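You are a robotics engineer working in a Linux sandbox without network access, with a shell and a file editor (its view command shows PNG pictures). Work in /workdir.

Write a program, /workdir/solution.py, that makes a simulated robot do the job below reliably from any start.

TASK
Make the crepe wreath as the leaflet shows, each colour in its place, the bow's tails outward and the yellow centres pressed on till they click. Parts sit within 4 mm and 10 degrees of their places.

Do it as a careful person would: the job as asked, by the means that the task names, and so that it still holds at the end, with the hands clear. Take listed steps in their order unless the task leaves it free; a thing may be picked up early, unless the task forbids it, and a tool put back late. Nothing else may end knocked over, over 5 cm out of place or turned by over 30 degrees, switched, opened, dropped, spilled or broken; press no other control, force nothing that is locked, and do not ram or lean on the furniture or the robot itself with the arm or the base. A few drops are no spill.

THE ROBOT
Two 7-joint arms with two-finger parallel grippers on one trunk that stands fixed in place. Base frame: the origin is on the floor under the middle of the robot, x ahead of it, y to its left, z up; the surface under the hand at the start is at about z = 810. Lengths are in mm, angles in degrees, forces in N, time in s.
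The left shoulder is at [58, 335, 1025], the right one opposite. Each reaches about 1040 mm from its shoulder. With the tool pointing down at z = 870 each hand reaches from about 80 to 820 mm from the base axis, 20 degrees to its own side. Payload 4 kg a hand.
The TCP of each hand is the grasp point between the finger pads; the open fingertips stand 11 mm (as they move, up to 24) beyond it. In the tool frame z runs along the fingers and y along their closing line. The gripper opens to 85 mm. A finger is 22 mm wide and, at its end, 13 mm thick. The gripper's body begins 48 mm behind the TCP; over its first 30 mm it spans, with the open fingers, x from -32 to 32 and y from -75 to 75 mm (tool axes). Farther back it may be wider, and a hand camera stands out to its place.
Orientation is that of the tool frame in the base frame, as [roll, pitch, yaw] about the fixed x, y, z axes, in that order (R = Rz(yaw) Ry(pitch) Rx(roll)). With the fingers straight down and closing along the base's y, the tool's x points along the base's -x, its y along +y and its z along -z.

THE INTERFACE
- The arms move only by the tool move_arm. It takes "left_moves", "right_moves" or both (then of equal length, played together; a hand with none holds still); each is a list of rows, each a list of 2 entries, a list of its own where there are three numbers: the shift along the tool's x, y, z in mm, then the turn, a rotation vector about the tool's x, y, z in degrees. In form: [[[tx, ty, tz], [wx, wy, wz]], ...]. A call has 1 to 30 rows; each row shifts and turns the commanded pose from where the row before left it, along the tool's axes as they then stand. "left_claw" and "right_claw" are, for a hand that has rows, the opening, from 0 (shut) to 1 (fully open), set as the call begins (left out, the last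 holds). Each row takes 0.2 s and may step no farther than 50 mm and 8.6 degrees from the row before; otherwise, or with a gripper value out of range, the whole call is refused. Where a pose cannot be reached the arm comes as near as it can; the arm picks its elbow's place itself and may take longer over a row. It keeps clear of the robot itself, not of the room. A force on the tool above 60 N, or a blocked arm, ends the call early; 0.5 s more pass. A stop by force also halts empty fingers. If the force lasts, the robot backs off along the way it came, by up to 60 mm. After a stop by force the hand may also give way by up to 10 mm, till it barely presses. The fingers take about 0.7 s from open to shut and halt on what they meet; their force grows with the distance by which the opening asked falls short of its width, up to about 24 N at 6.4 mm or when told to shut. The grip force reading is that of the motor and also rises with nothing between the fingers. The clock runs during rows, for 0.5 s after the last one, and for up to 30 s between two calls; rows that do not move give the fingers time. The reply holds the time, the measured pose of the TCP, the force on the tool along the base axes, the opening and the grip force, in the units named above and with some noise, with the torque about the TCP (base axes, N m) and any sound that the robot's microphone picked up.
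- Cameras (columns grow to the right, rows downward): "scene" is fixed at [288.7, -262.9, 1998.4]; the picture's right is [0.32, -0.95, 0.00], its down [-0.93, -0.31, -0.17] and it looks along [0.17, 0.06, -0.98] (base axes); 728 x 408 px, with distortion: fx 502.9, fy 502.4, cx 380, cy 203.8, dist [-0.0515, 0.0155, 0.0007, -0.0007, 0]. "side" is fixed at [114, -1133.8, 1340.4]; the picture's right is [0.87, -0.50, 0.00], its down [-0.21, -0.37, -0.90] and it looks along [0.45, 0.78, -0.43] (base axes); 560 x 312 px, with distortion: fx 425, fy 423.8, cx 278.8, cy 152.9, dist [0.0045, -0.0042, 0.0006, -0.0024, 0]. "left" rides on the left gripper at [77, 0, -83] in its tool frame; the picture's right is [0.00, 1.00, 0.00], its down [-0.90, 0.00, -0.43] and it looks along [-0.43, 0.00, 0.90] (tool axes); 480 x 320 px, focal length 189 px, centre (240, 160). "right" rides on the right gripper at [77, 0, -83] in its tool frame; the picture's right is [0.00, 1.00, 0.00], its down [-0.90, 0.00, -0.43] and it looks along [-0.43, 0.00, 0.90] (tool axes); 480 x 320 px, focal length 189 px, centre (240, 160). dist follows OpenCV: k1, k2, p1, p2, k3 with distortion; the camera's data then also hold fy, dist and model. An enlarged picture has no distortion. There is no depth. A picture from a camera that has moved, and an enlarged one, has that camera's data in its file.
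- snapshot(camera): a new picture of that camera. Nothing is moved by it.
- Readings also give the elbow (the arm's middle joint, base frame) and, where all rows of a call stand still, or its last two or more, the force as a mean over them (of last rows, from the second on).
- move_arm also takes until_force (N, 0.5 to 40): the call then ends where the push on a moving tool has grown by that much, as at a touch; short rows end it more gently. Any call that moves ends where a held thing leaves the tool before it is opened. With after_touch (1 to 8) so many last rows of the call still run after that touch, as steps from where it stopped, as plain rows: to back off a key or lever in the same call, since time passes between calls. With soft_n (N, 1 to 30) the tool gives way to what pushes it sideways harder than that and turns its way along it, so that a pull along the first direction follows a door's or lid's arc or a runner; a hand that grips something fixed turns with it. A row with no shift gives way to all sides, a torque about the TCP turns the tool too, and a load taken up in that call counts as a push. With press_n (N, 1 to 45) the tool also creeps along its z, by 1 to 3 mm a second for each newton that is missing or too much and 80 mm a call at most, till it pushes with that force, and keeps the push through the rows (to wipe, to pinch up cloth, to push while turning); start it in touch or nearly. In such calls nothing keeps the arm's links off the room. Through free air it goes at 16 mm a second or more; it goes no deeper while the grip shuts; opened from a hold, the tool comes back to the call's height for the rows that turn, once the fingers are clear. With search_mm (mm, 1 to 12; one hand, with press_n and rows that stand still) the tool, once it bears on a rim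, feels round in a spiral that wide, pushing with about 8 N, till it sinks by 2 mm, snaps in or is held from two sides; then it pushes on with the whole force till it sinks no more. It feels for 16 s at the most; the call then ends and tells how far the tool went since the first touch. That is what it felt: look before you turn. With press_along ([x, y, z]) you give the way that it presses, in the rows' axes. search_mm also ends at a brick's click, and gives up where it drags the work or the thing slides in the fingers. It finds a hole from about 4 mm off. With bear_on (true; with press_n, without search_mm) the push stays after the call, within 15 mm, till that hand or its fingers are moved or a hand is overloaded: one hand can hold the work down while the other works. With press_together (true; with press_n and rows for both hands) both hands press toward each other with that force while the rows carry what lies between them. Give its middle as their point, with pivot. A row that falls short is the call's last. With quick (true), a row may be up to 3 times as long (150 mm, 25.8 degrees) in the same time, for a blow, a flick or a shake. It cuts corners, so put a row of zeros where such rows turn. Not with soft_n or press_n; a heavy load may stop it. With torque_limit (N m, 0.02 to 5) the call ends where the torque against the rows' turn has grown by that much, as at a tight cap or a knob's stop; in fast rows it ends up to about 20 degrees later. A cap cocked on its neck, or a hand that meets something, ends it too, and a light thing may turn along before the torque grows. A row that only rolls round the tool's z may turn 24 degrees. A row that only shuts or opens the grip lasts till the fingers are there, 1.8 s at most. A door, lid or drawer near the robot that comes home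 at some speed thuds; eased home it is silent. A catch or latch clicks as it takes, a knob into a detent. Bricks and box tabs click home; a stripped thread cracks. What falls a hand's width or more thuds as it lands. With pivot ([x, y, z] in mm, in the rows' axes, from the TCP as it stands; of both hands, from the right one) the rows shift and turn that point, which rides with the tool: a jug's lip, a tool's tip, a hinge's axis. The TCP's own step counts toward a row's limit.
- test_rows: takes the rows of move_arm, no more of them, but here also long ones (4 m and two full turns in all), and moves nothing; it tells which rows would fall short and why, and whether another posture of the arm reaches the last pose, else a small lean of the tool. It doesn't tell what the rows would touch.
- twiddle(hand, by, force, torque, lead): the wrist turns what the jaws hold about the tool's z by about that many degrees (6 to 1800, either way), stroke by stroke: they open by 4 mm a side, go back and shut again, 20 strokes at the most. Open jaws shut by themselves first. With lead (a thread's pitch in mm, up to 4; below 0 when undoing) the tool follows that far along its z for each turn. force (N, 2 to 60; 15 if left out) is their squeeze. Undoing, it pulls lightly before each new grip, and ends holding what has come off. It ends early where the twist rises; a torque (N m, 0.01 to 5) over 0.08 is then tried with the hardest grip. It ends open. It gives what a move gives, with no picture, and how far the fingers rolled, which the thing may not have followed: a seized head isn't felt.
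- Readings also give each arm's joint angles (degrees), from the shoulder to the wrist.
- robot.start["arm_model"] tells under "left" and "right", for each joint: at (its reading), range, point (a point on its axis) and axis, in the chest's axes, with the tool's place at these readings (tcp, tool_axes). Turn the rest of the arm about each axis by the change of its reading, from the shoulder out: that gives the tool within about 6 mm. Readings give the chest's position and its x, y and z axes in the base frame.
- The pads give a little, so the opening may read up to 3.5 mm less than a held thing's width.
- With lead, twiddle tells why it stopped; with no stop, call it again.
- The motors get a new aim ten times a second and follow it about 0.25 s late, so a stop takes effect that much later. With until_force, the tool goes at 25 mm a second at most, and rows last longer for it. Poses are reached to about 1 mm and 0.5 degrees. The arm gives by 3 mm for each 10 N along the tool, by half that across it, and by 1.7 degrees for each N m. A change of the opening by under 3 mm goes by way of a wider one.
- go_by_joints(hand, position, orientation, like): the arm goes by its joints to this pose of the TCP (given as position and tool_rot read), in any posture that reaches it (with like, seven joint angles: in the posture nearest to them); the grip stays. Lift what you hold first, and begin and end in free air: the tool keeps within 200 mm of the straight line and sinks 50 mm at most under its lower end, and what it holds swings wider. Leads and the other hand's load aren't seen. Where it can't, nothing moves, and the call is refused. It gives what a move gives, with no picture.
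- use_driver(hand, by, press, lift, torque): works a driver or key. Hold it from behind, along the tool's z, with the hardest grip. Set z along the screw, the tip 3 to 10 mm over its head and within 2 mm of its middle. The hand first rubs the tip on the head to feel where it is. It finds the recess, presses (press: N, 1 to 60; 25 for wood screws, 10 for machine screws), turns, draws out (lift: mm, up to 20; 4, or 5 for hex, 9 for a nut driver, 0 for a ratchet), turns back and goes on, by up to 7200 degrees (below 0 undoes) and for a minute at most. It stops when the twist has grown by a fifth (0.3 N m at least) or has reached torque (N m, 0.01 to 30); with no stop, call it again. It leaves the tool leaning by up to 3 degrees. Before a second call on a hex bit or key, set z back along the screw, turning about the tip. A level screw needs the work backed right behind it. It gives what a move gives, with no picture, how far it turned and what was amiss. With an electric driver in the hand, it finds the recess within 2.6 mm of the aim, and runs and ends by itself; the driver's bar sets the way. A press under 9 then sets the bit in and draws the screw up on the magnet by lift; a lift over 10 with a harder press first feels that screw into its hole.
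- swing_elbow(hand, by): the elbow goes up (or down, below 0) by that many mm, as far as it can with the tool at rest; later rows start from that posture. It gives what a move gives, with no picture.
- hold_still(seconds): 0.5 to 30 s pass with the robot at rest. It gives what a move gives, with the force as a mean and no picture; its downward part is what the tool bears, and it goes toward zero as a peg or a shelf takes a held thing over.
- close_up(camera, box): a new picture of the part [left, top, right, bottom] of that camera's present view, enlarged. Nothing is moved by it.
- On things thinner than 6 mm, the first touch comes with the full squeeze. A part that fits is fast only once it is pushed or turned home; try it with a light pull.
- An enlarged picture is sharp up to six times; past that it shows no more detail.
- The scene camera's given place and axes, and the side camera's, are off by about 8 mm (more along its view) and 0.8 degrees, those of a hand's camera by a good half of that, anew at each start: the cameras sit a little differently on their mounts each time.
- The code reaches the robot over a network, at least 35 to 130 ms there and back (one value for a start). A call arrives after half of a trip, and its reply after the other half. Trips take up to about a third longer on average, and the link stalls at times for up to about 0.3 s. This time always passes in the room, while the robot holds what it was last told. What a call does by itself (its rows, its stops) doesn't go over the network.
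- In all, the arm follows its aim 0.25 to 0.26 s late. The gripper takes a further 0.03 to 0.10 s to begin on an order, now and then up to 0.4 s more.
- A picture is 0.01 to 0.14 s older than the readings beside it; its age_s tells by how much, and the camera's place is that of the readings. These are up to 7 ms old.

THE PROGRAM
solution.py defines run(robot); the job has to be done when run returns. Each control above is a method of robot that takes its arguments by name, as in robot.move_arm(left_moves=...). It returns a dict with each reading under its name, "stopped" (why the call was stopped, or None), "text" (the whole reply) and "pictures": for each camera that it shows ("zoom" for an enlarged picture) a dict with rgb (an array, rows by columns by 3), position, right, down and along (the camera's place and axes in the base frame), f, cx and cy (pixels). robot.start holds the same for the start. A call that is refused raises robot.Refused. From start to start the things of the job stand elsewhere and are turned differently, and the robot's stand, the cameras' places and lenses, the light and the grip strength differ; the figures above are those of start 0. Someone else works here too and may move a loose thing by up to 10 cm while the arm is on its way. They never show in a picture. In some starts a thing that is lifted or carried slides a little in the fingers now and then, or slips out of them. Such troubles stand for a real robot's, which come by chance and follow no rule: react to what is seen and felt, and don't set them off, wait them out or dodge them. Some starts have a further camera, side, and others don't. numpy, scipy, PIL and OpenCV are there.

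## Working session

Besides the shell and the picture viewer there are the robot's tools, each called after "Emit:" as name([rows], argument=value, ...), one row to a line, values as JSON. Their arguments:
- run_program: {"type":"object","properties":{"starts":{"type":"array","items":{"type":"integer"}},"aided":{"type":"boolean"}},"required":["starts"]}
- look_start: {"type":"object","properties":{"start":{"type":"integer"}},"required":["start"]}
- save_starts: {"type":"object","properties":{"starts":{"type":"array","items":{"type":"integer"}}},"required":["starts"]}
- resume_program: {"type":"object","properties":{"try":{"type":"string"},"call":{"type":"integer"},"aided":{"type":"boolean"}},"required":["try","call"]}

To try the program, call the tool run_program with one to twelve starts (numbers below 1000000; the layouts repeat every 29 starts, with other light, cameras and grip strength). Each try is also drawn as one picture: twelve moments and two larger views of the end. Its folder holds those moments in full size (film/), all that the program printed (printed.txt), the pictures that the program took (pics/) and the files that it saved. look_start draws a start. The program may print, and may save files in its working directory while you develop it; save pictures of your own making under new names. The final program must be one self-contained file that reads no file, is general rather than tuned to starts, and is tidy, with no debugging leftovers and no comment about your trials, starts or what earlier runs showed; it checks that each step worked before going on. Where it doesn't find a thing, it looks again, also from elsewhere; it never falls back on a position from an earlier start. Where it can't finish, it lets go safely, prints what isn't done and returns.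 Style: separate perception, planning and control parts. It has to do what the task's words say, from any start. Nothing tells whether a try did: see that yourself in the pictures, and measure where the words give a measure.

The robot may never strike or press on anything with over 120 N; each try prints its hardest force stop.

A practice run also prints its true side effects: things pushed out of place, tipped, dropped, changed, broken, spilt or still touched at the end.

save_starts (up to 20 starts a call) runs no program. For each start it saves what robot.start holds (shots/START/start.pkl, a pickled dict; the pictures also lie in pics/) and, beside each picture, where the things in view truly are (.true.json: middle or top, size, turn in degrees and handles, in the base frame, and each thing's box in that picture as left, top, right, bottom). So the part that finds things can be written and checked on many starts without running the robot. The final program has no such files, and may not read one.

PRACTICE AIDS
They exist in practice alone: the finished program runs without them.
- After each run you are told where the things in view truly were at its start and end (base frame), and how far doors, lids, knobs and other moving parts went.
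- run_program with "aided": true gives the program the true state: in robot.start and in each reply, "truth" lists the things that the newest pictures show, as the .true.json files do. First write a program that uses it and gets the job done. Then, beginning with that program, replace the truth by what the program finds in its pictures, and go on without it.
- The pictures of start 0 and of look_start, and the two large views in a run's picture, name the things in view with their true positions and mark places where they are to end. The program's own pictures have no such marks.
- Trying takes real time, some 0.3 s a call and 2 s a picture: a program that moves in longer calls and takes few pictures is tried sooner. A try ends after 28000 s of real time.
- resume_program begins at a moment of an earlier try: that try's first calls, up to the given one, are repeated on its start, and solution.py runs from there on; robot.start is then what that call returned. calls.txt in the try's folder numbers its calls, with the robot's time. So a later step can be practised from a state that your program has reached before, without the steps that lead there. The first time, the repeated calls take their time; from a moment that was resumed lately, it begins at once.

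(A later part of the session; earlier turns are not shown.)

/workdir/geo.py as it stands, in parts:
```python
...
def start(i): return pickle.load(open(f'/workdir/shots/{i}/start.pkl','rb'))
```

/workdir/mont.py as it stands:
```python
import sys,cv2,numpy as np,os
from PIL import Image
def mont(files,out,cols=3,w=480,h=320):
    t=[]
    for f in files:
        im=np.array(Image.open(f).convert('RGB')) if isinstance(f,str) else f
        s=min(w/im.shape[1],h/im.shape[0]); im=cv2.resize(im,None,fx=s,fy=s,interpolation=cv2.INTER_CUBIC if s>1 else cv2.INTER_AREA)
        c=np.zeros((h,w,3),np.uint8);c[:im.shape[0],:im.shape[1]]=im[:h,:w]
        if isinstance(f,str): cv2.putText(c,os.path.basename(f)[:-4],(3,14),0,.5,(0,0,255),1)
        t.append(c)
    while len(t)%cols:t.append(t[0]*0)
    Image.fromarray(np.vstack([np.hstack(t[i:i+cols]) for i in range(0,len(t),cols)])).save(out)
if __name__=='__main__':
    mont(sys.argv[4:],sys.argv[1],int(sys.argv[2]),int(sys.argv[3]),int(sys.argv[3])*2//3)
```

View /workdir/pics/m.png

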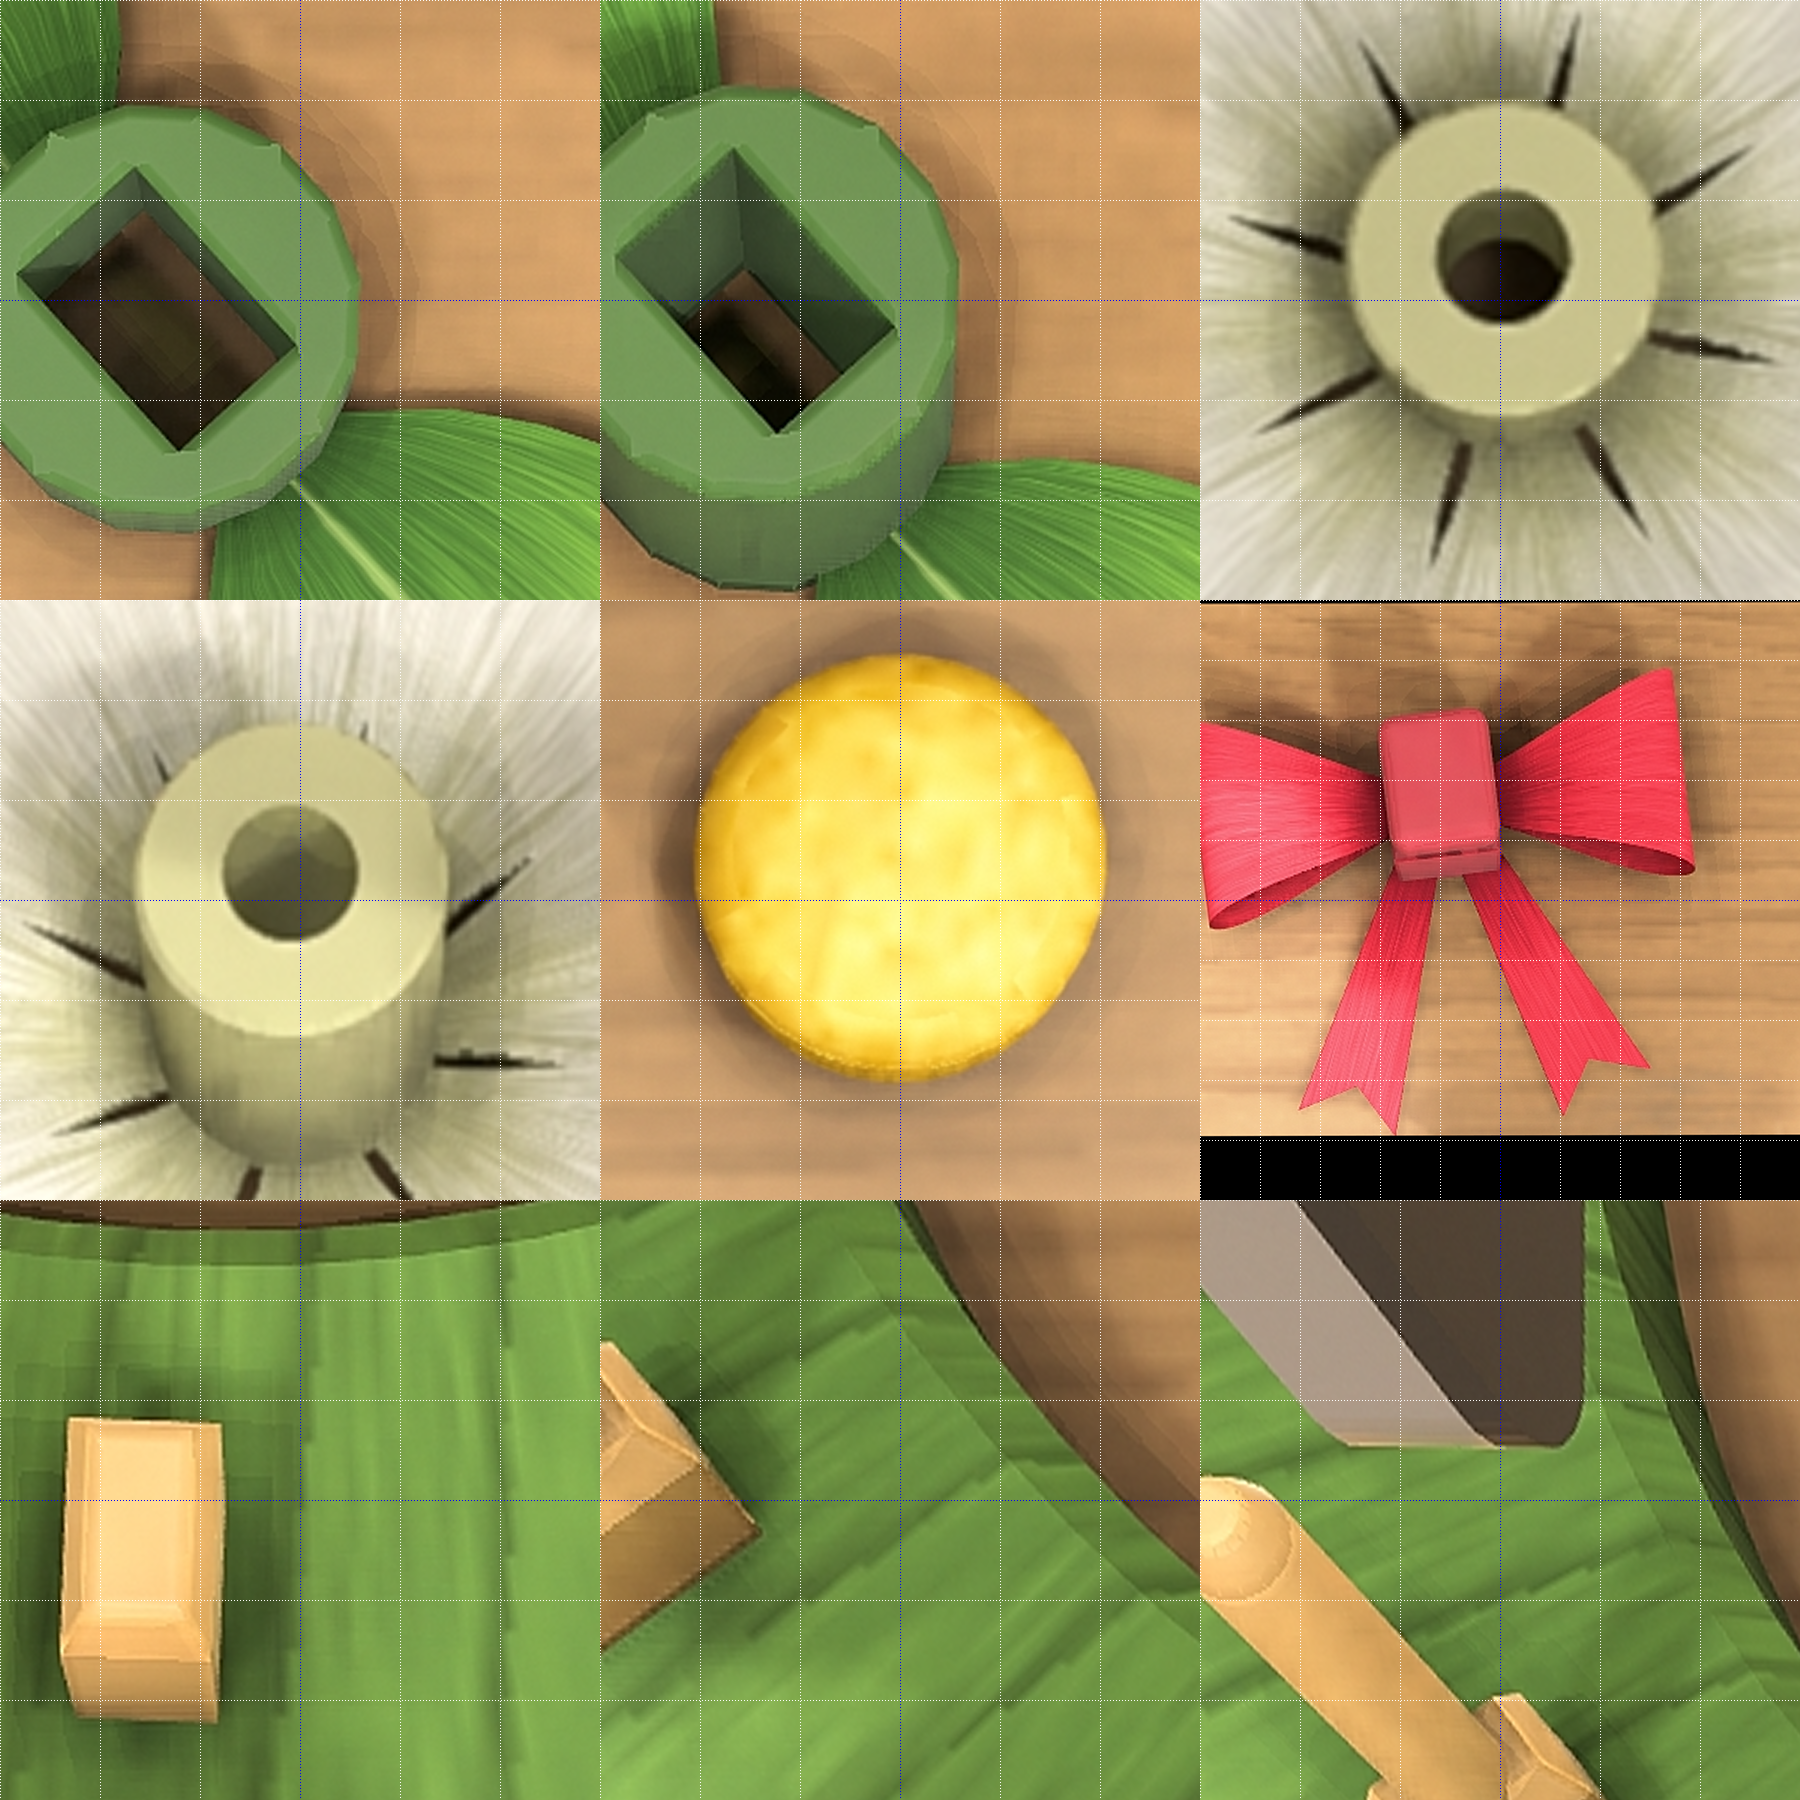

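```bash
cd /workdir; cat > base.py <<'E'
import numpy as np, time, pickle
from scipy.spatial.transform import Rotation as Rot
from PIL import Image
np.set_printoptions(suppress=True,precision=2,linewidth=200)
def rpy(v): return Rot.from_euler('xyz',v,degrees=True).as_matrix()
def att(head=0.,tilt=0.):
    return Rot.from_euler('z',head,degrees=True).as_matrix()@np.diag([1.,-1,-1])@Rot.from_euler('y',tilt,degrees=True).as_matrix()
SH={'left':np.array([58,335,1025.]),'right':np.array([58,-335,1025.])}
def wrap(a): return (a+180)%360-180
CAM=np.array([77,0,-83.]);AL=np.array([-0.4307,0,0.9024]);DN=np.array([-0.9024,0,-0.4307])
class Arm:
    def __init__(s,robot,h):
        s.r=robot;s.h=h;s.upd(robot.start)
    def upd(s,o):
        s.o=o;s.p=np.array(o[s.h+'_position'],float);s.R=rpy(o[s.h+'_tool_rot'])
    def az(s,p): d=np.array(p[:2])-SH[s.h][:2]; return np.degrees(np.arctan2(d[1],d[0]))
    def ht(s):
        y=s.R[:,1];head=np.degrees(np.arctan2(y[0],-y[1]));f=np.array([np.cos(np.radians(head)),np.sin(np.radians(head)),0])
        return head,np.degrees(np.arctan2(s.R[:,2]@f,-s.R[2,2]))
    def rows(s,p,head,tilt,step=45,ang=8):
        p=np.array(p,float);h0,t0=s.ht()
        a0=s.az(s.p);a1=s.az(p)
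        dh=wrap(head-a1)-wrap(h0-a0)+a1-a0
        if abs(wrap(dh))<3: dh=wrap(dh)
        n=int(max(1,np.ceil(np.linalg.norm(p-s.p)/step),np.ceil(np.hypot(dh,tilt-t0)/ang)))
        out=[];Rc=s.R.copy();d=(p-s.p)/n
        for i in range(1,n+1):
            Rn=att(h0+dh*i/n,t0+(tilt-t0)*i/n)
            out.append([(Rc.T@d).tolist(),Rot.from_matrix(Rc.T@Rn).as_rotvec(degrees=True).tolist()]);Rc=Rn
        return out
    def go(s,p,head=None,tilt=None,claw=None,step=45,still=0,**kw):
        if head is not None: s.head=head
        if tilt is not None: s.tilt=tilt
        rows=s.rows(p,s.head,s.tilt,step)+[[[0,0,0],[0,0,0]]]*still
        while rows:
            a={s.h+'_moves':rows[:30]};rows=rows[30:]
            if claw is not None:a[s.h+'_claw']=claw
            o=s.r.move_arm(**a,**kw)
        s.upd(o)
        extra={k:v for k,v in o.items() if not k.startswith(('left','right','chest','truth','pictures','text','clock','stopped'))}
        print(s.h[0],np.round(p,1),round(s.head),round(s.tilt),'err',s.p-p,Rot.from_matrix(s.R@att(s.head,s.tilt).T).as_rotvec(degrees=True),'F',o[s.h+'_contact_force'],'w',o[s.h+'_grip_width'],o[s.h+'_grasp_force'],np.round(o[s.h+'_joint angles']).astype(int),o['stopped'],o['clock'],extra or '')
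        return o
    def view(s,P,dist,head,tilt,**kw):
        R=att(head,tilt);return s.go(np.array(P,float)-R@(CAM+dist*AL),head,tilt,**kw)
    def snap(s,name):
        p=s.r.snapshot(camera=s.h)['pictures'][s.h];save(p,name);return p
    def zoom(s,P,half,name):
        c=s.R.T@(np.array(P,float)-s.p)-CAM
        z=c@AL;u=240+188.8*c[1]/z;v=160+188.8*(c@DN)/z
        w=max(40,half*188.8/z*1.5);h=w/1.5
        u=np.clip(u,w,480-w);v=np.clip(v,h,320-h)
        z=s.r.close_up(camera=s.h,box=[int(u-w),int(v-h),int(u+w),int(v+h)])
        save(z['pictures']['zoom'],name);return z['pictures']['zoom']
def save(pic,name):
    Image.fromarray(pic['rgb']).save(name+'.png'); pickle.dump(pic,open(name+'.pkl','wb'))
E
cat base.py > solution.py; cat >> solution.py <<'E'
def run(robot):
    t0=time.time()
    print('START',time.strftime('%H:%M:%S'))
    L=Arm(robot,'left');R=Arm(robot,'right')
    ring=[t for t in robot.start['truth'] if t['name']=='wreath ring'][0]['centre']
    L.go([250,520,1120],150*-1+L.az([250,520]),0)
    R.go([250,-520,1120],150+R.az([250,-520]),0)
    save(robot.snapshot(camera='scene')['pictures']['scene'],'scene')
    for A,sg in ((L,-1),(R,1)):
        P=np.array([430,-sg*150,810.]);a=A.az(P)
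        for i,(h,t,d) in enumerate([(135,0,210),(80,25,190),(20,0,190),(-15,35,200),(-75,0,200),(-110,25,190)]):
            A.view(P,d,a+sg*h,t,still=1);A.snap(f'{A.h}_cal{i}')
        A.go([430,-sg*200,950],a,0,claw=0.25,still=2);A.zoom(A.p+A.R@[0,0,12],25,f'{A.h}_fing')
        A.go([480,-sg*150,1180],0,35,claw=1,still=1);A.snap(f'{A.h}_sur0')
        A.go([480,-sg*500,1180],0,35,still=1);A.snap(f'{A.h}_sur1')
        if A is L: L.go([250,520,1120],L.az([250,520]),0)
    c=np.array(ring,float)
    for i,(h,t,d) in enumerate([(0,25,230),(70,20,210),(-60,10,230)]):
        R.view([c[0],c[1],824],d,h,t,still=1);R.snap(f'ring{i}')
    p=np.array([c[0],c[1],900])
    for k in range(4): R.go(p,0,10)
    for k in range(3): R.go(p+[0,30,-10],0,10)
    for k in range(3): R.go(p+[0,0,-10],0,10,still=2)
    R.go([c[0],c[1],860],0,0,claw=0.25)
    for w in (0.25,0.0,0.5):
        R.go([c[0],c[1],842],0,0,claw=w,still=2)
        R.go([c[0],c[1],822],0,0,step=2,until_force=2)
        o=robot.hold_still(seconds=0.6);R.upd(o);print(R.p,o['right_contact_force'])
    R.go([c[0],c[1],850],0,25,claw=0.25,still=2)
    R.go([c[0],c[1],822],0,25,step=2,until_force=2)
    o=robot.hold_still(seconds=0.6);R.upd(o);print(R.p,o['right_contact_force'])
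    R.go([c[0],c[1],950],0,0)
    print('END',time.strftime('%H:%M:%S'),time.time()-t0)
E
```

```text
(no output)
```

Emit:
run_program(starts=[0,3,5,6], aided=true)

```text
start 0: the program ran to its end; ended at 112 s after 70 calls; force stops 0; side effects: none; picture: runs/005_start0/film.png
truly, at the start (base frame, mm): wreath ring middle [544.0, -205.0, 832.0], turned -92.0 degrees; leaf pair middle [280.0, -340.0, 814.0], turned 81.0 degrees; pink crepe bloom middle [511.0, 8.0, 816.0], turned -102.0 degrees; leaf pair middle [450.0, -421.0, 814.0], turned -138.0 degrees; white crepe bloom middle [511.0, 144.0, 816.0], turned -83.0 degrees; leaf pair middle [719.0, -736.0, 814.0], turned -5.0 degrees; orange crepe bloom middle [666.0, 148.0, 816.0], turned -82.0 degrees; leaf pair middle [657.0, -570.0, 814.0], turned -53.0 degrees; pink crepe bloom middle [582.0, 239.0, 816.0], turned 3.0 degrees; leaf pair middle [811.0, -496.0, 814.0], turned 117.0 degrees; white crepe bloom middle [634.0, 45.0, 816.0], turned -4.0 degrees; leaf pair middle [537.0, -556.0, 814.0], turned -111.0 degrees; orange crepe bloom middle [357.0, -77.0, 816.0], turned 90.0 degrees; crepe bow middle [580.0, -425.0, 820.0], turned -173.0 degrees; small flower centre middle [311.0, 188.0, 817.0], turned -7.0 degrees; small flower centre middle [374.0, 88.0, 817.0], turned -105.0 degrees
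truly, at the end (base frame, mm): wreath ring middle [544.0, -205.0, 832.0], turned -92.0 degrees; leaf pair middle [280.0, -340.0, 814.0], turned 81.0 degrees; pink crepe bloom middle [511.0, 8.0, 816.0], turned -102.0 degrees; leaf pair middle [450.0, -421.0, 814.0], turned -138.0 degrees; white crepe bloom middle [511.0, 144.0, 816.0], turned -83.0 degrees; leaf pair middle [719.0, -736.0, 814.0], turned -5.0 degrees; orange crepe bloom middle [666.0, 148.0, 816.0], turned -82.0 degrees; leaf pair middle [657.0, -570.0, 814.0], turned -53.0 degrees; pink crepe bloom middle [582.0, 239.0, 816.0], turned 3.0 degrees; leaf pair middle [811.0, -496.0, 814.0], turned 117.0 degrees; white crepe bloom middle [634.0, 45.0, 816.0], turned -4.0 degrees; leaf pair middle [537.0, -556.0, 814.0], turned -111.0 degrees; orange crepe bloom middle [357.0, -77.0, 816.0], turned 90.0 degrees; crepe bow middle [580.0, -425.0, 820.0], turned -173.0 degrees; small flower centre middle [311.0, 188.0, 817.0], turned -7.0 degrees; small flower centre middle [374.0, 88.0, 817.0], turned -105.0 degrees
0.1 [-25  59 -82  98  69  76 -70] None 88.1 
r [ 544. -205.  890.] 0 10 err [ 0.1 -0.5 -0.3] [-0.1   0.   -0.02] F [0.2, -0.1, -0.8] w 85.2 0.1 [-26  59 -82  98  69  76 -70] None 89.3 
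r [ 544. -205.  890.] 0 10 err [-0.3  0.5 -0.1] [-0.1   0.   -0.02] F [-0.2, -0.2, -0.1] w 85.2 0.1 [-25  59 -82  98  69  75 -70] None 90.5 
r [ 544. -205.  860.] 0 0 err [-1.3  0.8  0.5] [ 0.4  0.1 -0.1] F [0.1, -0.3, 0.0] w 21.1 0.0 [-23  65 -81  90  64  81 -63] None 91.5 
r [ 544. -205.  842.] 0 0 err [ 1.5 -0.6  0.4] [-0.1 -0.2 -0.1] F [0.5, 1.1, 0.6] w 21.1 0.0 [-22  66 -79  90  66  80 -64] None 92.7 
r [ 544. -205.  822.] 0 0 err [ 0.6 -0.5 12.1] [-0.1 -0.1 -0.1] F [0.8, 0.6, 0.5] w 21.1 0.1 [-22  66 -78  91  66  79 -64] stopped in row 6 (right hand): the force on the tool changed by as much as was asked; the commanded pose now lies on the row's line, as far along as the tool got 94.5 
[ 544.7 -205.4  834.1] [0.0, -0.4, 0.0]
r [ 544. -205.  842.] 0 0 err [ 0.8 -0.4 -0.1] [-0.1 -0.2  0.4] F [-0.2, 0.4, -0.7] w 0.2 18.7 [-22  66 -78  91  65  79 -63] None 97.0 
r [ 544. -205.  822.] 0 0 err [-0.1 -1.3 11.8] [0.2 0.  0. ] F [0.5, 0.4, 0.3] w 0.2 18.7 [-22  66 -78  91  66  78 -64] stopped in row 6 (right hand): the force on the tool changed by as much as was asked; the commanded pose now lies on the row's line, as far along as the tool got 98.8 
[ 544.1 -206.3  833.8] [0.4, 0.0, -0.1]
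r [ 544. -205.  842.] 0 0 err [-0.6  0.7  0.3] [0.2 0.  0. ] F [0.3, 0.6, -0.1] w 43.1 0.0 [-22  65 -78  91  65  79 -63] None 101.2 
r [ 544. -205.  822.] 0 0 err [ 0.4  0.7 10.3] [-0.4  0.4  0. ] F [-0.4, -0.9, 1.0] w 43.1 0.0 [-22  66 -77  90  65  78 -63] stopped in row 7 (right hand): the force on the tool changed by as much as was asked; the commanded pose now lies on the row's line, as far along as the tool got 103.3 
[ 544.5 -204.3  832.3] [-0.5, 0.0, 0.5]
r [ 544. -205.  850.] 0 25 err [-0.6 -0.8 -0.3] [-0.09 -0.1  -0.04] F [0.2, 0.0, 0.2] w 21.2 0.0 [-25  56 -74 117  91  62 -94] None 106.3 
r [ 544. -205.  822.] 0 25 err [-0.9  0.3 14.6] [-0.09 -0.1  -0.14] F [0.0, -1.0, 1.3] w 21.2 0.0 [-24  57 -73 117  94  61 -96] stopped in row 9 (right hand): the force on the tool changed by as much as was asked; the commanded pose now lies on the row's line, as far along as the tool got 108.8 
[ 543.2 -204.8  836.6] [-0.1, -0.2, 0.9]
r [ 544. -205.  950.] 0 0 err [-0.1  0.4  1.1] [0.6 0.1 0.2] F [0.1, -0.4, -0.1] w 21.2 0.0 [-23  57 -84  82  56  89 -57] None 111.5 
END 12:28:46 123.00251126289368

start 3: the program ran to its end; ended at 104 s after 70 calls; force stops 0; side effects: none; picture: runs/005_start3/film.png
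truly, at the start (base frame, mm): wreath ring middle [436.0, -181.0, 832.0], turned 8.0 degrees; leaf pair middle [508.0, -385.0, 814.0], turned 6.0 degrees; pink crepe bloom middle [320.0, 28.0, 816.0], turned 167.0 degrees; leaf pair middle [618.0, -84.0, 814.0], turned 92.0 degrees; white crepe bloom middle [477.0, 216.0, 816.0], turned 76.0 degrees; leaf pair middle [331.0, -440.0, 814.0], turned -105.0 degrees; orange crepe bloom middle [625.0, 52.0, 816.0], turned 35.0 degrees; leaf pair middle [358.0, -572.0, 814.0], turned 51.0 degrees; pink crepe bloom middle [520.0, 346.0, 816.0], turned 78.0 degrees; leaf pair middle [546.0, -491.0, 814.0], turned -136.0 degrees; white crepe bloom middle [689.0, 284.0, 816.0], turned 0.0 degrees; leaf pair middle [643.0, -219.0, 814.0], turned -72.0 degrees; orange crepe bloom middle [475.0, 40.0, 816.0], turned 83.0 degrees; crepe bow middle [862.0, -430.0, 820.0], turned 5.0 degrees; small flower centre middle [446.0, 292.0, 817.0], turned 164.0 degrees; small flower centre middle [687.0, 212.0, 817.0], turned -164.0 degrees
truly, at the end (base frame, mm): wreath ring middle [387.0, -132.0, 832.0], turned 11.0 degrees; leaf pair middle [508.0, -385.0, 814.0], turned 6.0 degrees; pink crepe bloom middle [320.0, 28.0, 816.0], turned 167.0 degrees; leaf pair middle [618.0, -84.0, 814.0], turned 92.0 degrees; white crepe bloom middle [477.0, 216.0, 816.0], turned 76.0 degrees; leaf pair middle [331.0, -440.0, 814.0], turned -105.0 degrees; orange crepe bloom middle [625.0, 52.0, 816.0], turned 35.0 degrees; leaf pair middle [358.0, -572.0, 814.0], turned 51.0 degrees; pink crepe bloom middle [520.0, 346.0, 816.0], turned 78.0 degrees; leaf pair middle [546.0, -491.0, 814.0], turned -136.0 degrees; white crepe bloom middle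 [689.0, 284.0, 816.0], turned 0.0 degrees; leaf pair middle [643.0, -219.0, 814.0], turned -72.0 degrees; orange crepe bloom middle [475.0, 40.0, 816.0], turned 83.0 degrees; crepe bow middle [862.0, -430.0, 820.0], turned 5.0 degrees; small flower centre middle [446.0, 292.0, 817.0], turned 164.0 degrees; small flower centre middle [687.0, 212.0, 817.0], turned -164.0 degrees
 0.1 [-23  41 -74 116  58  58 -79] None 84.6 
r [ 436. -181.  890.] 0 10 err [-0.4  0.1  0.3] [ 0.   0.3 -0.1] F [0.0, 1.0, 0.3] w 85.1 0.1 [-23  41 -74 116  57  58 -78] None 85.8 
r [ 436. -181.  890.] 0 10 err [0.  0.4 0.2] [ 0.1  -0.2  -0.08] F [0.1, 0.1, -0.7] w 85.1 0.1 [-23  41 -74 116  58  58 -79] None 87.0 
r [ 436. -181.  860.] 0 0 err [-1.  -0.2  0.1] [-0.2 -0.   0.1] F [-1.0, -0.1, 1.0] w 20.8 0.0 [-21  49 -70 109  53  64 -71] None 88.5 
r [ 436. -181.  842.] 0 0 err [-0.1  0.7  5.5] [-0.7 -0.1  0.1] F [-2.7, -1.6, 14.0] w 22.0 1.7 [-20  50 -69 109  55  63 -73] None 89.7 
r [ 436. -181.  822.] 0 0 err [-0.1  0.6 25.9] [0.1 0.1 0.1] F [-0.7, 0.1, 1.5] w 20.9 0.0 [-20  50 -70 109  54  62 -72] stopped in row 2 (right hand): the force on the tool changed by as much as was asked; the commanded pose now lies on the row's line, as far along as the tool got 90.7 
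[ 435.8 -180.6  848.1] [0.6, 0.0, 0.4]
r [ 436. -181.  842.] 0 0 err [0.3 0.9 5.6] [ 0.1 -0.2  0. ] F [-2.8, -1.2, 13.3] w 0.1 23.9 [-20  50 -70 110  54  62 -73] None 93.0 
r [ 436. -181.  822.] 0 0 err [ 0.3  0.8 25.7] [ 0.1 -0.1  0. ] F [-1.3, 0.2, 0.9] w 0.1 27.4 [-20  50 -69 110  54  62 -72] stopped in row 2 (right hand): the force on the tool changed by as much as was asked; the commanded pose now lies on the row's line, as far along as the tool got 94.0 
[ 436.3 -180.2  847.7] [0.6, -0.8, 0.4]
r [ 436. -181.  842.] 0 0 err [0.8 0.9 3.7] [-0.3 -0.1 -0. ] F [-0.4, 1.3, 7.0] w 43.3 0.7 [-20  50 -69 109  54  62 -73] None 96.4 
r [ 436. -181.  822.] 0 0 err [ 0.7  0.8 24. ] [0. 0. 0.] F [-1.1, -0.6, 2.0] w 42.8 0.1 [-20  50 -69 109  54  62 -72] stopped in row 2 (right hand): the force on the tool changed by as much as was asked; the commanded pose now lies on the row's line, as far along as the tool got 97.4 
[ 436.7 -180.3  846. ] [-0.5, 0.4, 1.8]
r [ 436. -181.  850.] 0 25 err [-0.1 -0.9  0.6] [ 0.27 -0.1  -0.07] F [0.3, 0.8, 3.4] w 21.0 0.1 [  -8   33  -53  132   88   40 -114] None 100.4 
r [ 436. -181.  822.] 0 25 err [-0.3 -0.9 28.6] [ 0.18  0.1  -0.12] F [0.4, 0.8, 0.8] w 21.0 0.1 [  -8   33  -53  132   88   40 -114] stopped in row 2 (right hand): the force on the tool changed by as much as was asked; the commanded pose now lies on the row's line, as far along as the tool got 101.4 
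[ 436.  -182.5  850.3] [0.1, 0.7, -0.2]
r [ 436. -181.  950.] 0 0 err [ 0.8 -0.5  0.6] [ 0.1 -0.1  0.1] F [0.2, 0.3, -0.2] w 21.0 0.0 [-24  40 -76 101  41  72 -62] None 104.3 
END 12:28:47 122.06007766723633

start 5: the program ran to its end; ended at 107 s after 70 calls; force stops 0; side effects: none; picture: runs/005_start5/film.png
truly, at the start (base frame, mm): wreath ring middle [558.0, -150.0, 832.0], turned -90.0 degrees; leaf pair middle [656.0, -368.0, 814.0], turned -113.0 degrees; pink crepe bloom middle [521.0, 49.0, 816.0], turned 7.0 degrees; leaf pair middle [387.0, -382.0, 814.0], turned -84.0 degrees; white crepe bloom middle [359.0, 162.0, 816.0], turned -59.0 degrees; leaf pair middle [557.0, -423.0, 814.0], turned -92.0 degrees; orange crepe bloom middle [774.0, 183.0, 816.0], turned -63.0 degrees; leaf pair middle [462.0, -585.0, 814.0], turned 99.0 degrees; pink crepe bloom middle [638.0, 191.0, 816.0], turned -63.0 degrees; leaf pair middle [649.0, -629.0, 814.0], turned 2.0 degrees; white crepe bloom middle [633.0, 78.0, 816.0], turned 0.0 degrees; leaf pair middle [607.0, -705.0, 814.0], turned -9.0 degrees; orange crepe bloom middle [332.0, -50.0, 816.0], turned -142.0 degrees; crepe bow middle [703.0, -507.0, 820.0], turned -149.0 degrees; small flower centre middle [369.0, 283.0, 817.0], turned -148.0 degrees; small flower centre middle [522.0, 338.0, 817.0], turned 10.0 degrees
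truly, at the end (base frame, mm): wreath ring middle [558.0, -150.0, 832.0], turned -90.0 degrees; leaf pair middle [656.0, -368.0, 814.0], turned -113.0 degrees; pink crepe bloom middle [521.0, 49.0, 816.0], turned 7.0 degrees; leaf pair middle [387.0, -382.0, 814.0], turned -84.0 degrees; white crepe bloom middle [359.0, 162.0, 816.0], turned -59.0 degrees; leaf pair middle [557.0, -423.0, 814.0], turned -92.0 degrees; orange crepe bloom middle [774.0, 183.0, 816.0], turned -63.0 degrees; leaf pair middle [462.0, -585.0, 814.0], turned 99.0 degrees; pink crepe bloom middle [638.0, 191.0, 816.0], turned -63.0 degrees; leaf pair middle [649.0, -629.0, 814.0], turned 2.0 degrees; white crepe bloom middle [633.0, 78.0, 816.0], turned 0.0 degrees; leaf pair middle [607.0, -705.0, 814.0], turned -9.0 degrees; orange crepe bloom middle [332.0, -50.0, 816.0], turned -142.0 degrees; crepe bow middle [703.0, -507.0, 820.0], turned -149.0 degrees; small flower centre middle [369.0, 283.0, 817.0], turned -148.0 degrees; small flower centre middle [522.0, 338.0, 817.0], turned 10.0 degrees
 60 -80  92  69  77 -72] None 84.2 
r [ 558. -150.  890.] 0 10 err [ 0.4 -0.1 -0.7] [-0.39  0.3   0.03] F [-0.1, 0.0, 0.1] w 84.9 0.1 [-16  60 -80  92  69  78 -72] None 85.4 
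r [ 558. -150.  890.] 0 10 err [ 0.7 -0.5  0.4] [ 0.3  -0.1   0.05] F [-0.1, 0.4, -0.6] w 84.9 0.0 [-17  60 -80  92  69  77 -72] None 86.6 
r [ 558. -150.  860.] 0 0 err [-0.5  0.3 -0.9] [ 0.   0.2 -0.1] F [0.0, 0.2, 0.1] w 21.8 0.0 [-14  65 -78  83  64  82 -64] None 87.7 
r [ 558. -150.  842.] 0 0 err [-0.2  0.1  0.9] [ 0.   0.1 -0.1] F [-0.8, 0.6, 0.1] w 21.8 0.1 [-14  67 -78  84  65  81 -65] None 88.9 
r [ 558. -150.  822.] 0 0 err [ 0.4  0.8 12.3] [ 0.   0.1 -0.1] F [-0.9, -0.5, 0.4] w 21.3 0.0 [-14  68 -77  84  66  80 -66] stopped in row 7 (right hand): the force on the tool changed by as much as was asked; the commanded pose now lies on the row's line, as far along as the tool got 90.8 
[ 558.5 -149.1  834.3] [-0.4, 0.0, 0.3]
r [ 558. -150.  842.] 0 0 err [-0.9 -1.  -0.1] [ 0.2 -0.4 -0.1] F [1.0, 0.2, -0.2] w 0.2 19.5 [-14  67 -77  85  66  80 -66] None 93.2 
r [ 558. -150.  822.] 0 0 err [ 0.5 -1.  11.8] [-0.5 -0.1 -0.1] F [0.0, -1.0, 0.1] w 0.2 19.7 [-14  67 -76  84  66  80 -66] stopped in row 6 (right hand): the force on the tool changed by as much as was asked; the commanded pose now lies on the row's line, as far along as the tool got 94.9 
[ 558.6 -150.9  833.9] [0.9, 1.0, -0.5]
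r [ 558. -150.  842.] 0 0 err [-0.4  0.  -0.4] [0.3 0.2 0.2] F [-0.5, 0.3, 0.6] w 41.9 0.1 [-14  67 -77  84  65  80 -65] None 97.3 
r [ 558. -150.  822.] 0 0 err [-0.1  0.4 10.4] [-0.2 -0.   0.2] F [-0.1, -0.2, 0.1] w 41.9 0.1 [-14  67 -76  84  65  79 -65] stopped in row 7 (right hand): the force on the tool changed by as much as was asked; the commanded pose now lies on the row's line, as far along as the tool got 99.2 
[ 558.  -149.6  832.4] [-0.4, -0.1, 0.9]
r [ 558. -150.  850.] 0 25 err [-0.3  0.2  0.1] [ 0.09 -0.2  -0.06] F [-0.5, -0.3, -0.7] w 21.2 0.0 [-16  56 -72 110  90  63 -95] None 102.2 
r [ 558. -150.  822.] 0 25 err [-0.6 -0.2 14.6] [ 0.09 -0.2  -0.06] F [0.2, -0.5, 1.3] w 21.2 0.1 [-15  57 -70 111  92  62 -97] stopped in row 9 (right hand): the force on the tool changed by as much as was asked; the commanded pose now lies on the row's line, as far along as the tool got 104.6 
[ 557.5 -150.3  836.6] [-0.2, -1.1, -0.2]
r [ 558. -150.  950.] 0 0 err [ 0.6 -0.7  0.6] [-0.1  0.1 -0.1] F [-1.0, -0.4, 1.4] w 21.2 0.0 [-13  58 -81  75  57  91 -60] None 107.3 
END 12:28:45 121.02579998970032

start 6: the program ran to its end; ended at 109 s after 70 calls; force stops 0; side effects: none; picture: runs/005_start6/film.png
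truly, at the start (base frame, mm): wreath ring middle [612.0, -85.0, 832.0], turned -88.0 degrees; leaf pair middle [849.0, -412.0, 814.0], turned -125.0 degrees; pink crepe bloom middle [492.0, 99.0, 816.0], turned -173.0 degrees; leaf pair middle [570.0, -331.0, 814.0], turned -84.0 degrees; white crepe bloom middle [405.0, -26.0, 816.0], turned 58.0 degrees; leaf pair middle [409.0, -370.0, 814.0], turned 0.0 degrees; orange crepe bloom middle [768.0, 262.0, 816.0], turned -5.0 degrees; leaf pair middle [420.0, -509.0, 814.0], turned 123.0 degrees; pink crepe bloom middle [351.0, 310.0, 816.0], turned -126.0 degrees; leaf pair middle [507.0, -390.0, 814.0], turned -96.0 degrees; white crepe bloom middle [643.0, 173.0, 816.0], turned -55.0 degrees; leaf pair middle [605.0, -478.0, 814.0], turned -105.0 degrees; orange crepe bloom middle [406.0, -226.0, 816.0], turned -20.0 degrees; crepe bow middle [661.0, -280.0, 820.0], turned 61.0 degrees; small flower centre middle [592.0, 374.0, 817.0], turned 160.0 degrees; small flower centre middle [815.0, 354.0, 817.0], turned 146.0 degrees
truly, at the end (base frame, mm): wreath ring middle [612.0, -85.0, 832.0], turned -88.0 degrees; leaf pair middle [849.0, -412.0, 814.0], turned -125.0 degrees; pink crepe bloom middle [492.0, 99.0, 816.0], turned -173.0 degrees; leaf pair middle [570.0, -331.0, 814.0], turned -84.0 degrees; white crepe bloom middle [405.0, -26.0, 816.0], turned 58.0 degrees; leaf pair middle [409.0, -370.0, 814.0], turned 0.0 degrees; orange crepe bloom middle [768.0, 262.0, 816.0], turned -5.0 degrees; leaf pair middle [420.0, -509.0, 814.0], turned 123.0 degrees; pink crepe bloom middle [351.0, 310.0, 816.0], turned -126.0 degrees; leaf pair middle [507.0, -390.0, 814.0], turned -96.0 degrees; white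 crepe bloom middle [643.0, 173.0, 816.0], turned -55.0 degrees; leaf pair middle [605.0, -478.0, 814.0], turned -105.0 degrees; orange crepe bloom middle [406.0, -226.0, 816.0], turned -20.0 degrees; crepe bow middle [661.0, -280.0, 820.0], turned 61.0 degrees; small flower centre middle [592.0, 374.0, 817.0], turned 160.0 degrees; small flower centre middle [815.0, 354.0, 817.0], turned 146.0 degrees
.2  -0.1  -0.07] F [0.0, 0.5, -0.9] w 85.4 0.1 [ -5  66 -80  75  73  83 -68] None 85.5 
r [612. -85. 890.] 0 10 err [ 0.3  0.1 -0.1] [ 0.2  -0.   -0.07] F [0.5, 0.0, -0.2] w 85.4 0.1 [ -5  66 -80  75  73  83 -68] None 86.7 
r [612. -85. 890.] 0 10 err [ 0.  -0.9 -0.3] [-0.3   0.1  -0.05] F [-0.5, 0.6, 0.5] w 85.4 0.2 [ -5  66 -81  75  74  84 -68] None 87.9 
r [612. -85. 860.] 0 0 err [0.7 0.3 0.5] [ 0.   0.2 -0.1] F [0.3, 0.8, -0.3] w 21.0 0.0 [ -2  71 -80  63  68  90 -59] None 89.6 
r [612. -85. 842.] 0 0 err [-0.2 -0.6 -0.6] [ 0.   0.1 -0.1] F [-0.4, 0.7, -0.2] w 21.0 0.0 [ -3  73 -80  65  70  88 -60] None 90.7 
r [612. -85. 822.] 0 0 err [-0.4 -0.4 12.1] [ 0.   0.1 -0.1] F [-0.7, -1.1, 0.7] w 21.0 0.0 [ -3  73 -79  66  70  87 -61] stopped in row 6 (right hand): the force on the tool changed by as much as was asked; the commanded pose now lies on the row's line, as far along as the tool got 92.5 
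[611.7 -85.3 834.1] [0.2, -0.3, 0.6]
r [612. -85. 842.] 0 0 err [ 0.2 -0.5 -0.5] [-0.2 -0.3  0.4] F [-0.5, -0.8, 0.3] w 0.1 23.6 [ -3  72 -79  66  70  88 -60] None 94.8 
r [612. -85. 822.] 0 0 err [ 0.8  0.3 12. ] [ 0.4 -0.  -0.1] F [-1.1, -0.6, 0.6] w 0.1 23.8 [ -3  73 -79  66  70  87 -60] stopped in row 6 (right hand): the force on the tool changed by as much as was asked; the commanded pose now lies on the row's line, as far along as the tool got 96.6 
[612.7 -84.6 834. ] [-0.1, 0.1, -0.4]
r [612. -85. 842.] 0 0 err [-0.2 -0.1 -0.1] [ 0.1 -0.2  0.3] F [-0.3, -0.6, -0.1] w 42.4 0.0 [ -3  72 -78  66  69  87 -60] None 98.9 
r [612. -85. 822.] 0 0 err [-0.6 -0.3 10.4] [-0.3  0.   0. ] F [0.4, 0.3, 0.7] w 42.4 0.3 [ -3  73 -78  66  69  87 -60] stopped in row 7 (right hand): the force on the tool changed by as much as was asked; the commanded pose now lies on the row's line, as far along as the tool got 100.9 
[611.5 -85.4 832.4] [0.1, -0.1, -0.2]
r [612. -85. 850.] 0 25 err [-0.5  0.2 -0.2] [ 0.18  0.2  -0.12] F [0.0, 0.2, -0.1] w 21.6 0.0 [ -7  64 -73  94  90  70 -88] None 103.8 
r [612. -85. 822.] 0 25 err [ 0.2 -0.2 14.5] [ 0.09  0.3  -0.16] F [-1.1, 0.6, 1.0] w 21.6 0.0 [ -6  65 -72  95  91  69 -89] stopped in row 9 (right hand): the force on the tool changed by as much as was asked; the commanded pose now lies on the row's line, as far along as the tool got 106.2 
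[612.2 -85.2 836.5] [0.7, 0.3, 0.8]
r [612. -85. 950.] 0 0 err [0.8 3.6 0.2] [-0.1 -0.3  0.1] F [-0.1, 0.5, 0.6] w 21.6 0.0 [  0  64 -80  55  63  97 -55] None 108.8 
END 12:28:46 121.36718678474426
```

```bash
cd /workdir; ls runs; grep -h -E "START|END" runs/*/printed.txt; cat runs/*5_start0/printed.txt
```

```text
003_start0
004_start0
005_start0
005_start3
005_start5
005_start6
START 12:26:43
END 12:28:46 123.00251126289368
START 12:26:44
END 12:28:47 122.06007766723633
START 12:26:44
END 12:28:45 121.02579998970032
START 12:26:45
END 12:28:46 121.36718678474426
START 12:26:43
l [ 250  520 1120] -106 0 err [2.1 2.  1.1] [-0.1   0.03  0.06] F [-1.2, -0.5, -0.3] w 85.2 0.1 [-74  -6 -25  97  -2  88 155] None 3.4 
r [ 250 -520 1120] 106 0 err [-2.9  0.3  1.9] [ 0.47 -0.18 -0.06] F [-1.0, 0.6, 0.2] w 84.9 0.1 [-41  -6   5  99   0  88 151] None 6.0 
l [417.3 145.7 916.5] -161 0 err [-2.95 -2.42 -1.8 ] [ 0.06  0.13 -0.26] F [-0.1, 0.0, 0.6] w 85.2 0.0 [ -9  32 -54 105  30  59 105] None 10.1 
l [439.3 181.7 892.2] -106 25 err [-0.14  1.15  0.39] [-0.05 -0.17 -0.07] F [0.5, -0.5, -0.2] w 85.2 0.2 [-30  38 -50 106   5  48  90] None 13.5 
l [433.3 146.5 898.5] -46 0 err [-0.33 -0.8   0.14] [ 0.28 -0.01  0.34] F [-1.4, 0.0, 0.0] w 85.2 0.1 [ 13  26 -18 105  10  51  10] None 16.4 
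l [382.5 159.6 895.1] -11 35 err [-0.24  0.19 -0.49] [-0.24  0.05 -0.13] F [0.4, -1.0, -0.3] w 85.2 0.1 [ -16   38  -84  145   97   62 -126] None 22.0 
l [436.  156.9 907.5] 49 0 err [ 0.15 -0.05  1.52] [-0.08  0.07  0.14] F [0.3, 1.0, -0.7] w 85.2 0.0 [ -20   48  -77  103   50   72 -120] None 24.9 
l [426.3 117.2 892.2] 84 25 err [ 0.    0.99 -0.91] [-0.01 -0.09 -0.1 ] F [-1.1, 0.2, -0.3] w 85.2 0.2 [  14   47  -52   92   49   86 -164] None 27.4 
l [430 200 950] -26 0 err [ 1.3 -0.5 -0.3] [ 0.09 -0.27 -0.06] F [-0.4, -1.0, -0.3] w 21.1 0.0 [-28  55 -96 103  55  87 -49] None 31.6 
l [ 480  150 1180] 0 35 err [ 2.8  1.7 -2. ] [ 0.25  0.1  -0.23] F [-0.1, 0.9, 0.6] w 85.0 0.1 [ -34   28 -106   92   60   84  -71] None 34.6 
l [ 480  500 1180] 0 35 err [-3.5 -1.8  0. ] [-0.16 -0.    0.29] F [-0.4, 0.4, -0.4] w 85.0 0.1 [ -78   58 -136   94   70   97  -36] None 38.1 
l [ 250  520 1120] 44 0 err [-1.7 -0.5  0.8] [-0.14  0.    0.16] F [0.7, 0.1, -0.3] w 85.0 0.0 [-111   40 -122   97   34  104  -53] None 40.4 
r [ 417.3 -145.7  916.5] 161 0 err [ 3.55 -0.08 -5.5 ] [-0.47  0.16  0.16] F [-1.3, 0.8, 0.3] w 84.9 0.1 [  3  26 -33 105  18  54 117] None 43.4 
r [ 439.3 -181.7  892.2] 106 25 err [-1.74 -2.05  1.69] [-0.12  0.06 -0.1 ] F [-0.3, -0.2, 0.8] w 84.9 0.1 [-19  31 -31 107 -12  50 106] None 46.0 
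r [ 433.3 -146.5  898.5] 46 0 err [-1.73  0.8  -1.76] [-0.06 -0.36  0.16] F [-0.2, -0.1, -0.5] w 84.9 0.1 [ 27  24   0 106   0  50  20] None 48.8 
r [ 382.5 -159.6  895.1] 11 35 err [ 0.56 -0.39  0.01] [ 0.36  0.28 -0.06] F [0.2, -0.8, 0.5] w 84.9 0.1 [ -15   32  -77  145   98   53 -126] None 55.0 
r [ 436.  -156.9  907.5] -49 0 err [0.25 0.85 0.82] [-0.15 -0.13 -0.14] F [0.4, 0.2, -0.2] w 84.9 0.1 [ -18   44  -71  103   45   68 -116] None 57.8 
r [ 426.3 -117.2  892.2] -84 25 err [-1.3   0.41 -0.31] [-0.08 -0.19  0.24] F [-0.3, -0.4, -0.4] w 84.9 0.1 [  17   45  -48   92   46   84 -161] None 60.0 
r [ 430 -200  950] 26 0 err [ 0.4 -0.6  0.2] [ 0.18  0.09 -0.34] F [0.2, -0.3, 0.0] w 21.6 0.2 [-30  51 -91 103  51  83 -45] None 64.2 
r [ 480 -150 1180] 0 35 err [ 2.4 -0.1 -0.4] [-0.   0.1  0.1] F [-0.4, 0.2, -0.1] w 85.2 0.0 [ -38   23 -103   92   55   79  -67] None 66.5 
r [ 480 -500 1180] 0 35 err [-0.7  0.  -1.2] [0.08 0.1  0.16] F [-0.6, -0.2, 1.2] w 85.2 0.0 [ -81   55 -132   94   66   92  -32] None 69.3 
r [ 511.4 -205.   946.2] 0 25 err [ 4.74  0.4  -1.41] [-0.45 -0.1  -0.41] F [-0.3, -0.1, 0.7] w 85.2 0.1 [-31  49 -90 114  78  71 -86] None 72.1 
r [ 535.9 -227.4  928.7] 70 20 err [-4.66  0.06  1.42] [0.35 0.37 0.27] F [-0.4, 0.4, -0.7] w 85.2 0.1 [ -41   73 -104   99   67   81    8] None 75.0 
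r [ 544.  -205.1  950.5] -60 10 err [ 1.55 -0.62  1.01] [-0.08 -0.27 -0.16] F [1.2, 0.4, 0.4] w 85.2 0.0 [ -16   49  -72   85   56   85 -120] None 79.4 
r [ 544. -205.  900.] 0 10 err [-1.3 -0.6 -0.2] [-0.3  -0.    0.25] F [-0.8, -0.1, 0.9] w 85.2 0.1 [-26  58 -84  98  69  77 -69] None 81.9 
r [ 544. -205.  900.] 0 10 err [ 0.8 -0.1 -0.1] [ 0.2   0.3  -0.37] F [0.3, -0.1, -0.5] w 85.2 0.0 [-26  59 -84  97  68  77 -69] None 82.8 
r [ 544. -205.  900.] 0 10 err [-1.3  1.  -0.5] [-0.1  -0.4   0.18] F [-0.5, 0.9, 0.1] w 85.2 0.0 [-26  58 -84  98  69  77 -70] None 83.6 
r [ 544. -205.  900.] 0 10 err [ 0.5 -1.3  1.1] [0.2  0.3  0.23] F [0.5, 0.0, -0.8] w 85.2 0.1 [-26  58 -84  97  68  77 -69] None 84.4 
r [ 544. -175.  890.] 0 10 err [-0.7  0.9 -0.2] [-0.2  -0.3  -0.34] F [0.7, 0.4, -0.5] w 85.2 0.1 [-21  58 -81  97  69  76 -73] None 85.2 
r [ 544. -175.  890.] 0 10 err [0.6 0.  0.9] [0.1  0.1  0.12] F [-0.6, -0.5, -0.7] w 85.2 0.1 [-21  59 -82  96  69  77 -72] None 86.0 
r [ 544. -175.  890.] 0 10 err [-0.5 -0.7 -1.4] [0.1  0.1  0.12] F [-0.1, 0.1, -0.5] w 85.2 0.1 [-21  59 -82  97  70  76 -72] None 86.9 
r [ 544. -205.  890.] 0 10 err [1.1 1.  0.1] [-0.1   0.   -0.02] F [-0.5, -0.1, 0.2] w 85.2 0.1 [-25  59 -82  98  69  76 -70] None 88.1 
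r [ 544. -205.  890.] 0 10 err [ 0.1 -0.5 -0.3] [-0.1   0.   -0.02] F [0.2, -0.1, -0.8] w 85.2 0.1 [-26  59 -82  98  69  76 -70] None 89.3 
r [ 544. -205.  890.] 0 10 err [-0.3  0.5 -0.1] [-0.1   0.   -0.02] F [-0.2, -0.2, -0.1] w 85.2 0.1 [-25  59 -82  98  69  75 -70] None 90.5 
r [ 544. -205.  860.] 0 0 err [-1.3  0.8  0.5] [ 0.4  0.1 -0.1] F [0.1, -0.3, 0.0] w 21.1 0.0 [-23  65 -81  90  64  81 -63] None 91.5 
r [ 544. -205.  842.] 0 0 err [ 1.5 -0.6  0.4] [-0.1 -0.2 -0.1] F [0.5, 1.1, 0.6] w 21.1 0.0 [-22  66 -79  90  66  80 -64] None 92.7 
r [ 544. -205.  822.] 0 0 err [ 0.6 -0.5 12.1] [-0.1 -0.1 -0.1] F [0.8, 0.6, 0.5] w 21.1 0.1 [-22  66 -78  91  66  79 -64] stopped in row 6 (right hand): the force on the tool changed by as much as was asked; the commanded pose now lies on the row's line, as far along as the tool got 94.5 
[ 544.7 -205.4  834.1] [0.0, -0.4, 0.0]
r [ 544. -205.  842.] 0 0 err [ 0.8 -0.4 -0.1] [-0.1 -0.2  0.4] F [-0.2, 0.4, -0.7] w 0.2 18.7 [-22  66 -78  91  65  79 -63] None 97.0 
r [ 544. -205.  822.] 0 0 err [-0.1 -1.3 11.8] [0.2 0.  0. ] F [0.5, 0.4, 0.3] w 0.2 18.7 [-22  66 -78  91  66  78 -64] stopped in row 6 (right hand): the force on the tool changed by as much as was asked; the commanded pose now lies on the row's line, as far along as the tool got 98.8 
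[ 544.1 -206.3  833.8] [0.4, 0.0, -0.1]
r [ 544. -205.  842.] 0 0 err [-0.6  0.7  0.3] [0.2 0.  0. ] F [0.3, 0.6, -0.1] w 43.1 0.0 [-22  65 -78  91  65  79 -63] None 101.2 
r [ 544. -205.  822.] 0 0 err [ 0.4  0.7 10.3] [-0.4  0.4  0. ] F [-0.4, -0.9, 1.0] w 43.1 0.0 [-22  66 -77  90  65  78 -63] stopped in row 7 (right hand): the force on the tool changed by as much as was asked; the commanded pose now lies on the row's line, as far along as the tool got 103.3 
[ 544.5 -204.3  832.3] [-0.5, 0.0, 0.5]
r [ 544. -205.  850.] 0 25 err [-0.6 -0.8 -0.3] [-0.09 -0.1  -0.04] F [0.2, 0.0, 0.2] w 21.2 0.0 [-25  56 -74 117  91  62 -94] None 106.3 
r [ 544. -205.  822.] 0 25 err [-0.9  0.3 14.6] [-0.09 -0.1  -0.14] F [0.0, -1.0, 1.3] w 21.2 0.0 [-24  57 -73 117  94  61 -96] stopped in row 9 (right hand): the force on the tool changed by as much as was asked; the commanded pose now lies on the row's line, as far along as the tool got 108.8 
[ 543.2 -204.8  836.6] [-0.1, -0.2, 0.9]
r [ 544. -205.  950.] 0 0 err [-0.1  0.4  1.1] [0.6 0.1 0.2] F [0.1, -0.4, -0.1] w 21.2 0.0 [-23  57 -84  82  56  89 -57] None 111.5 
END 12:28:46 123.00251126289368
```

```bash
cd /workdir; D=runs/005_start3; python3 mont.py pics/m.png 4 480 $D/right_cal{0,1,2,3,4,5}.png $D/ring{0,1,2}.png $D/{right,left}_sur{0,1}.png $D/right_fing.png $D/scene.png $D/left_cal0.png
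```

```text
(no output)
```

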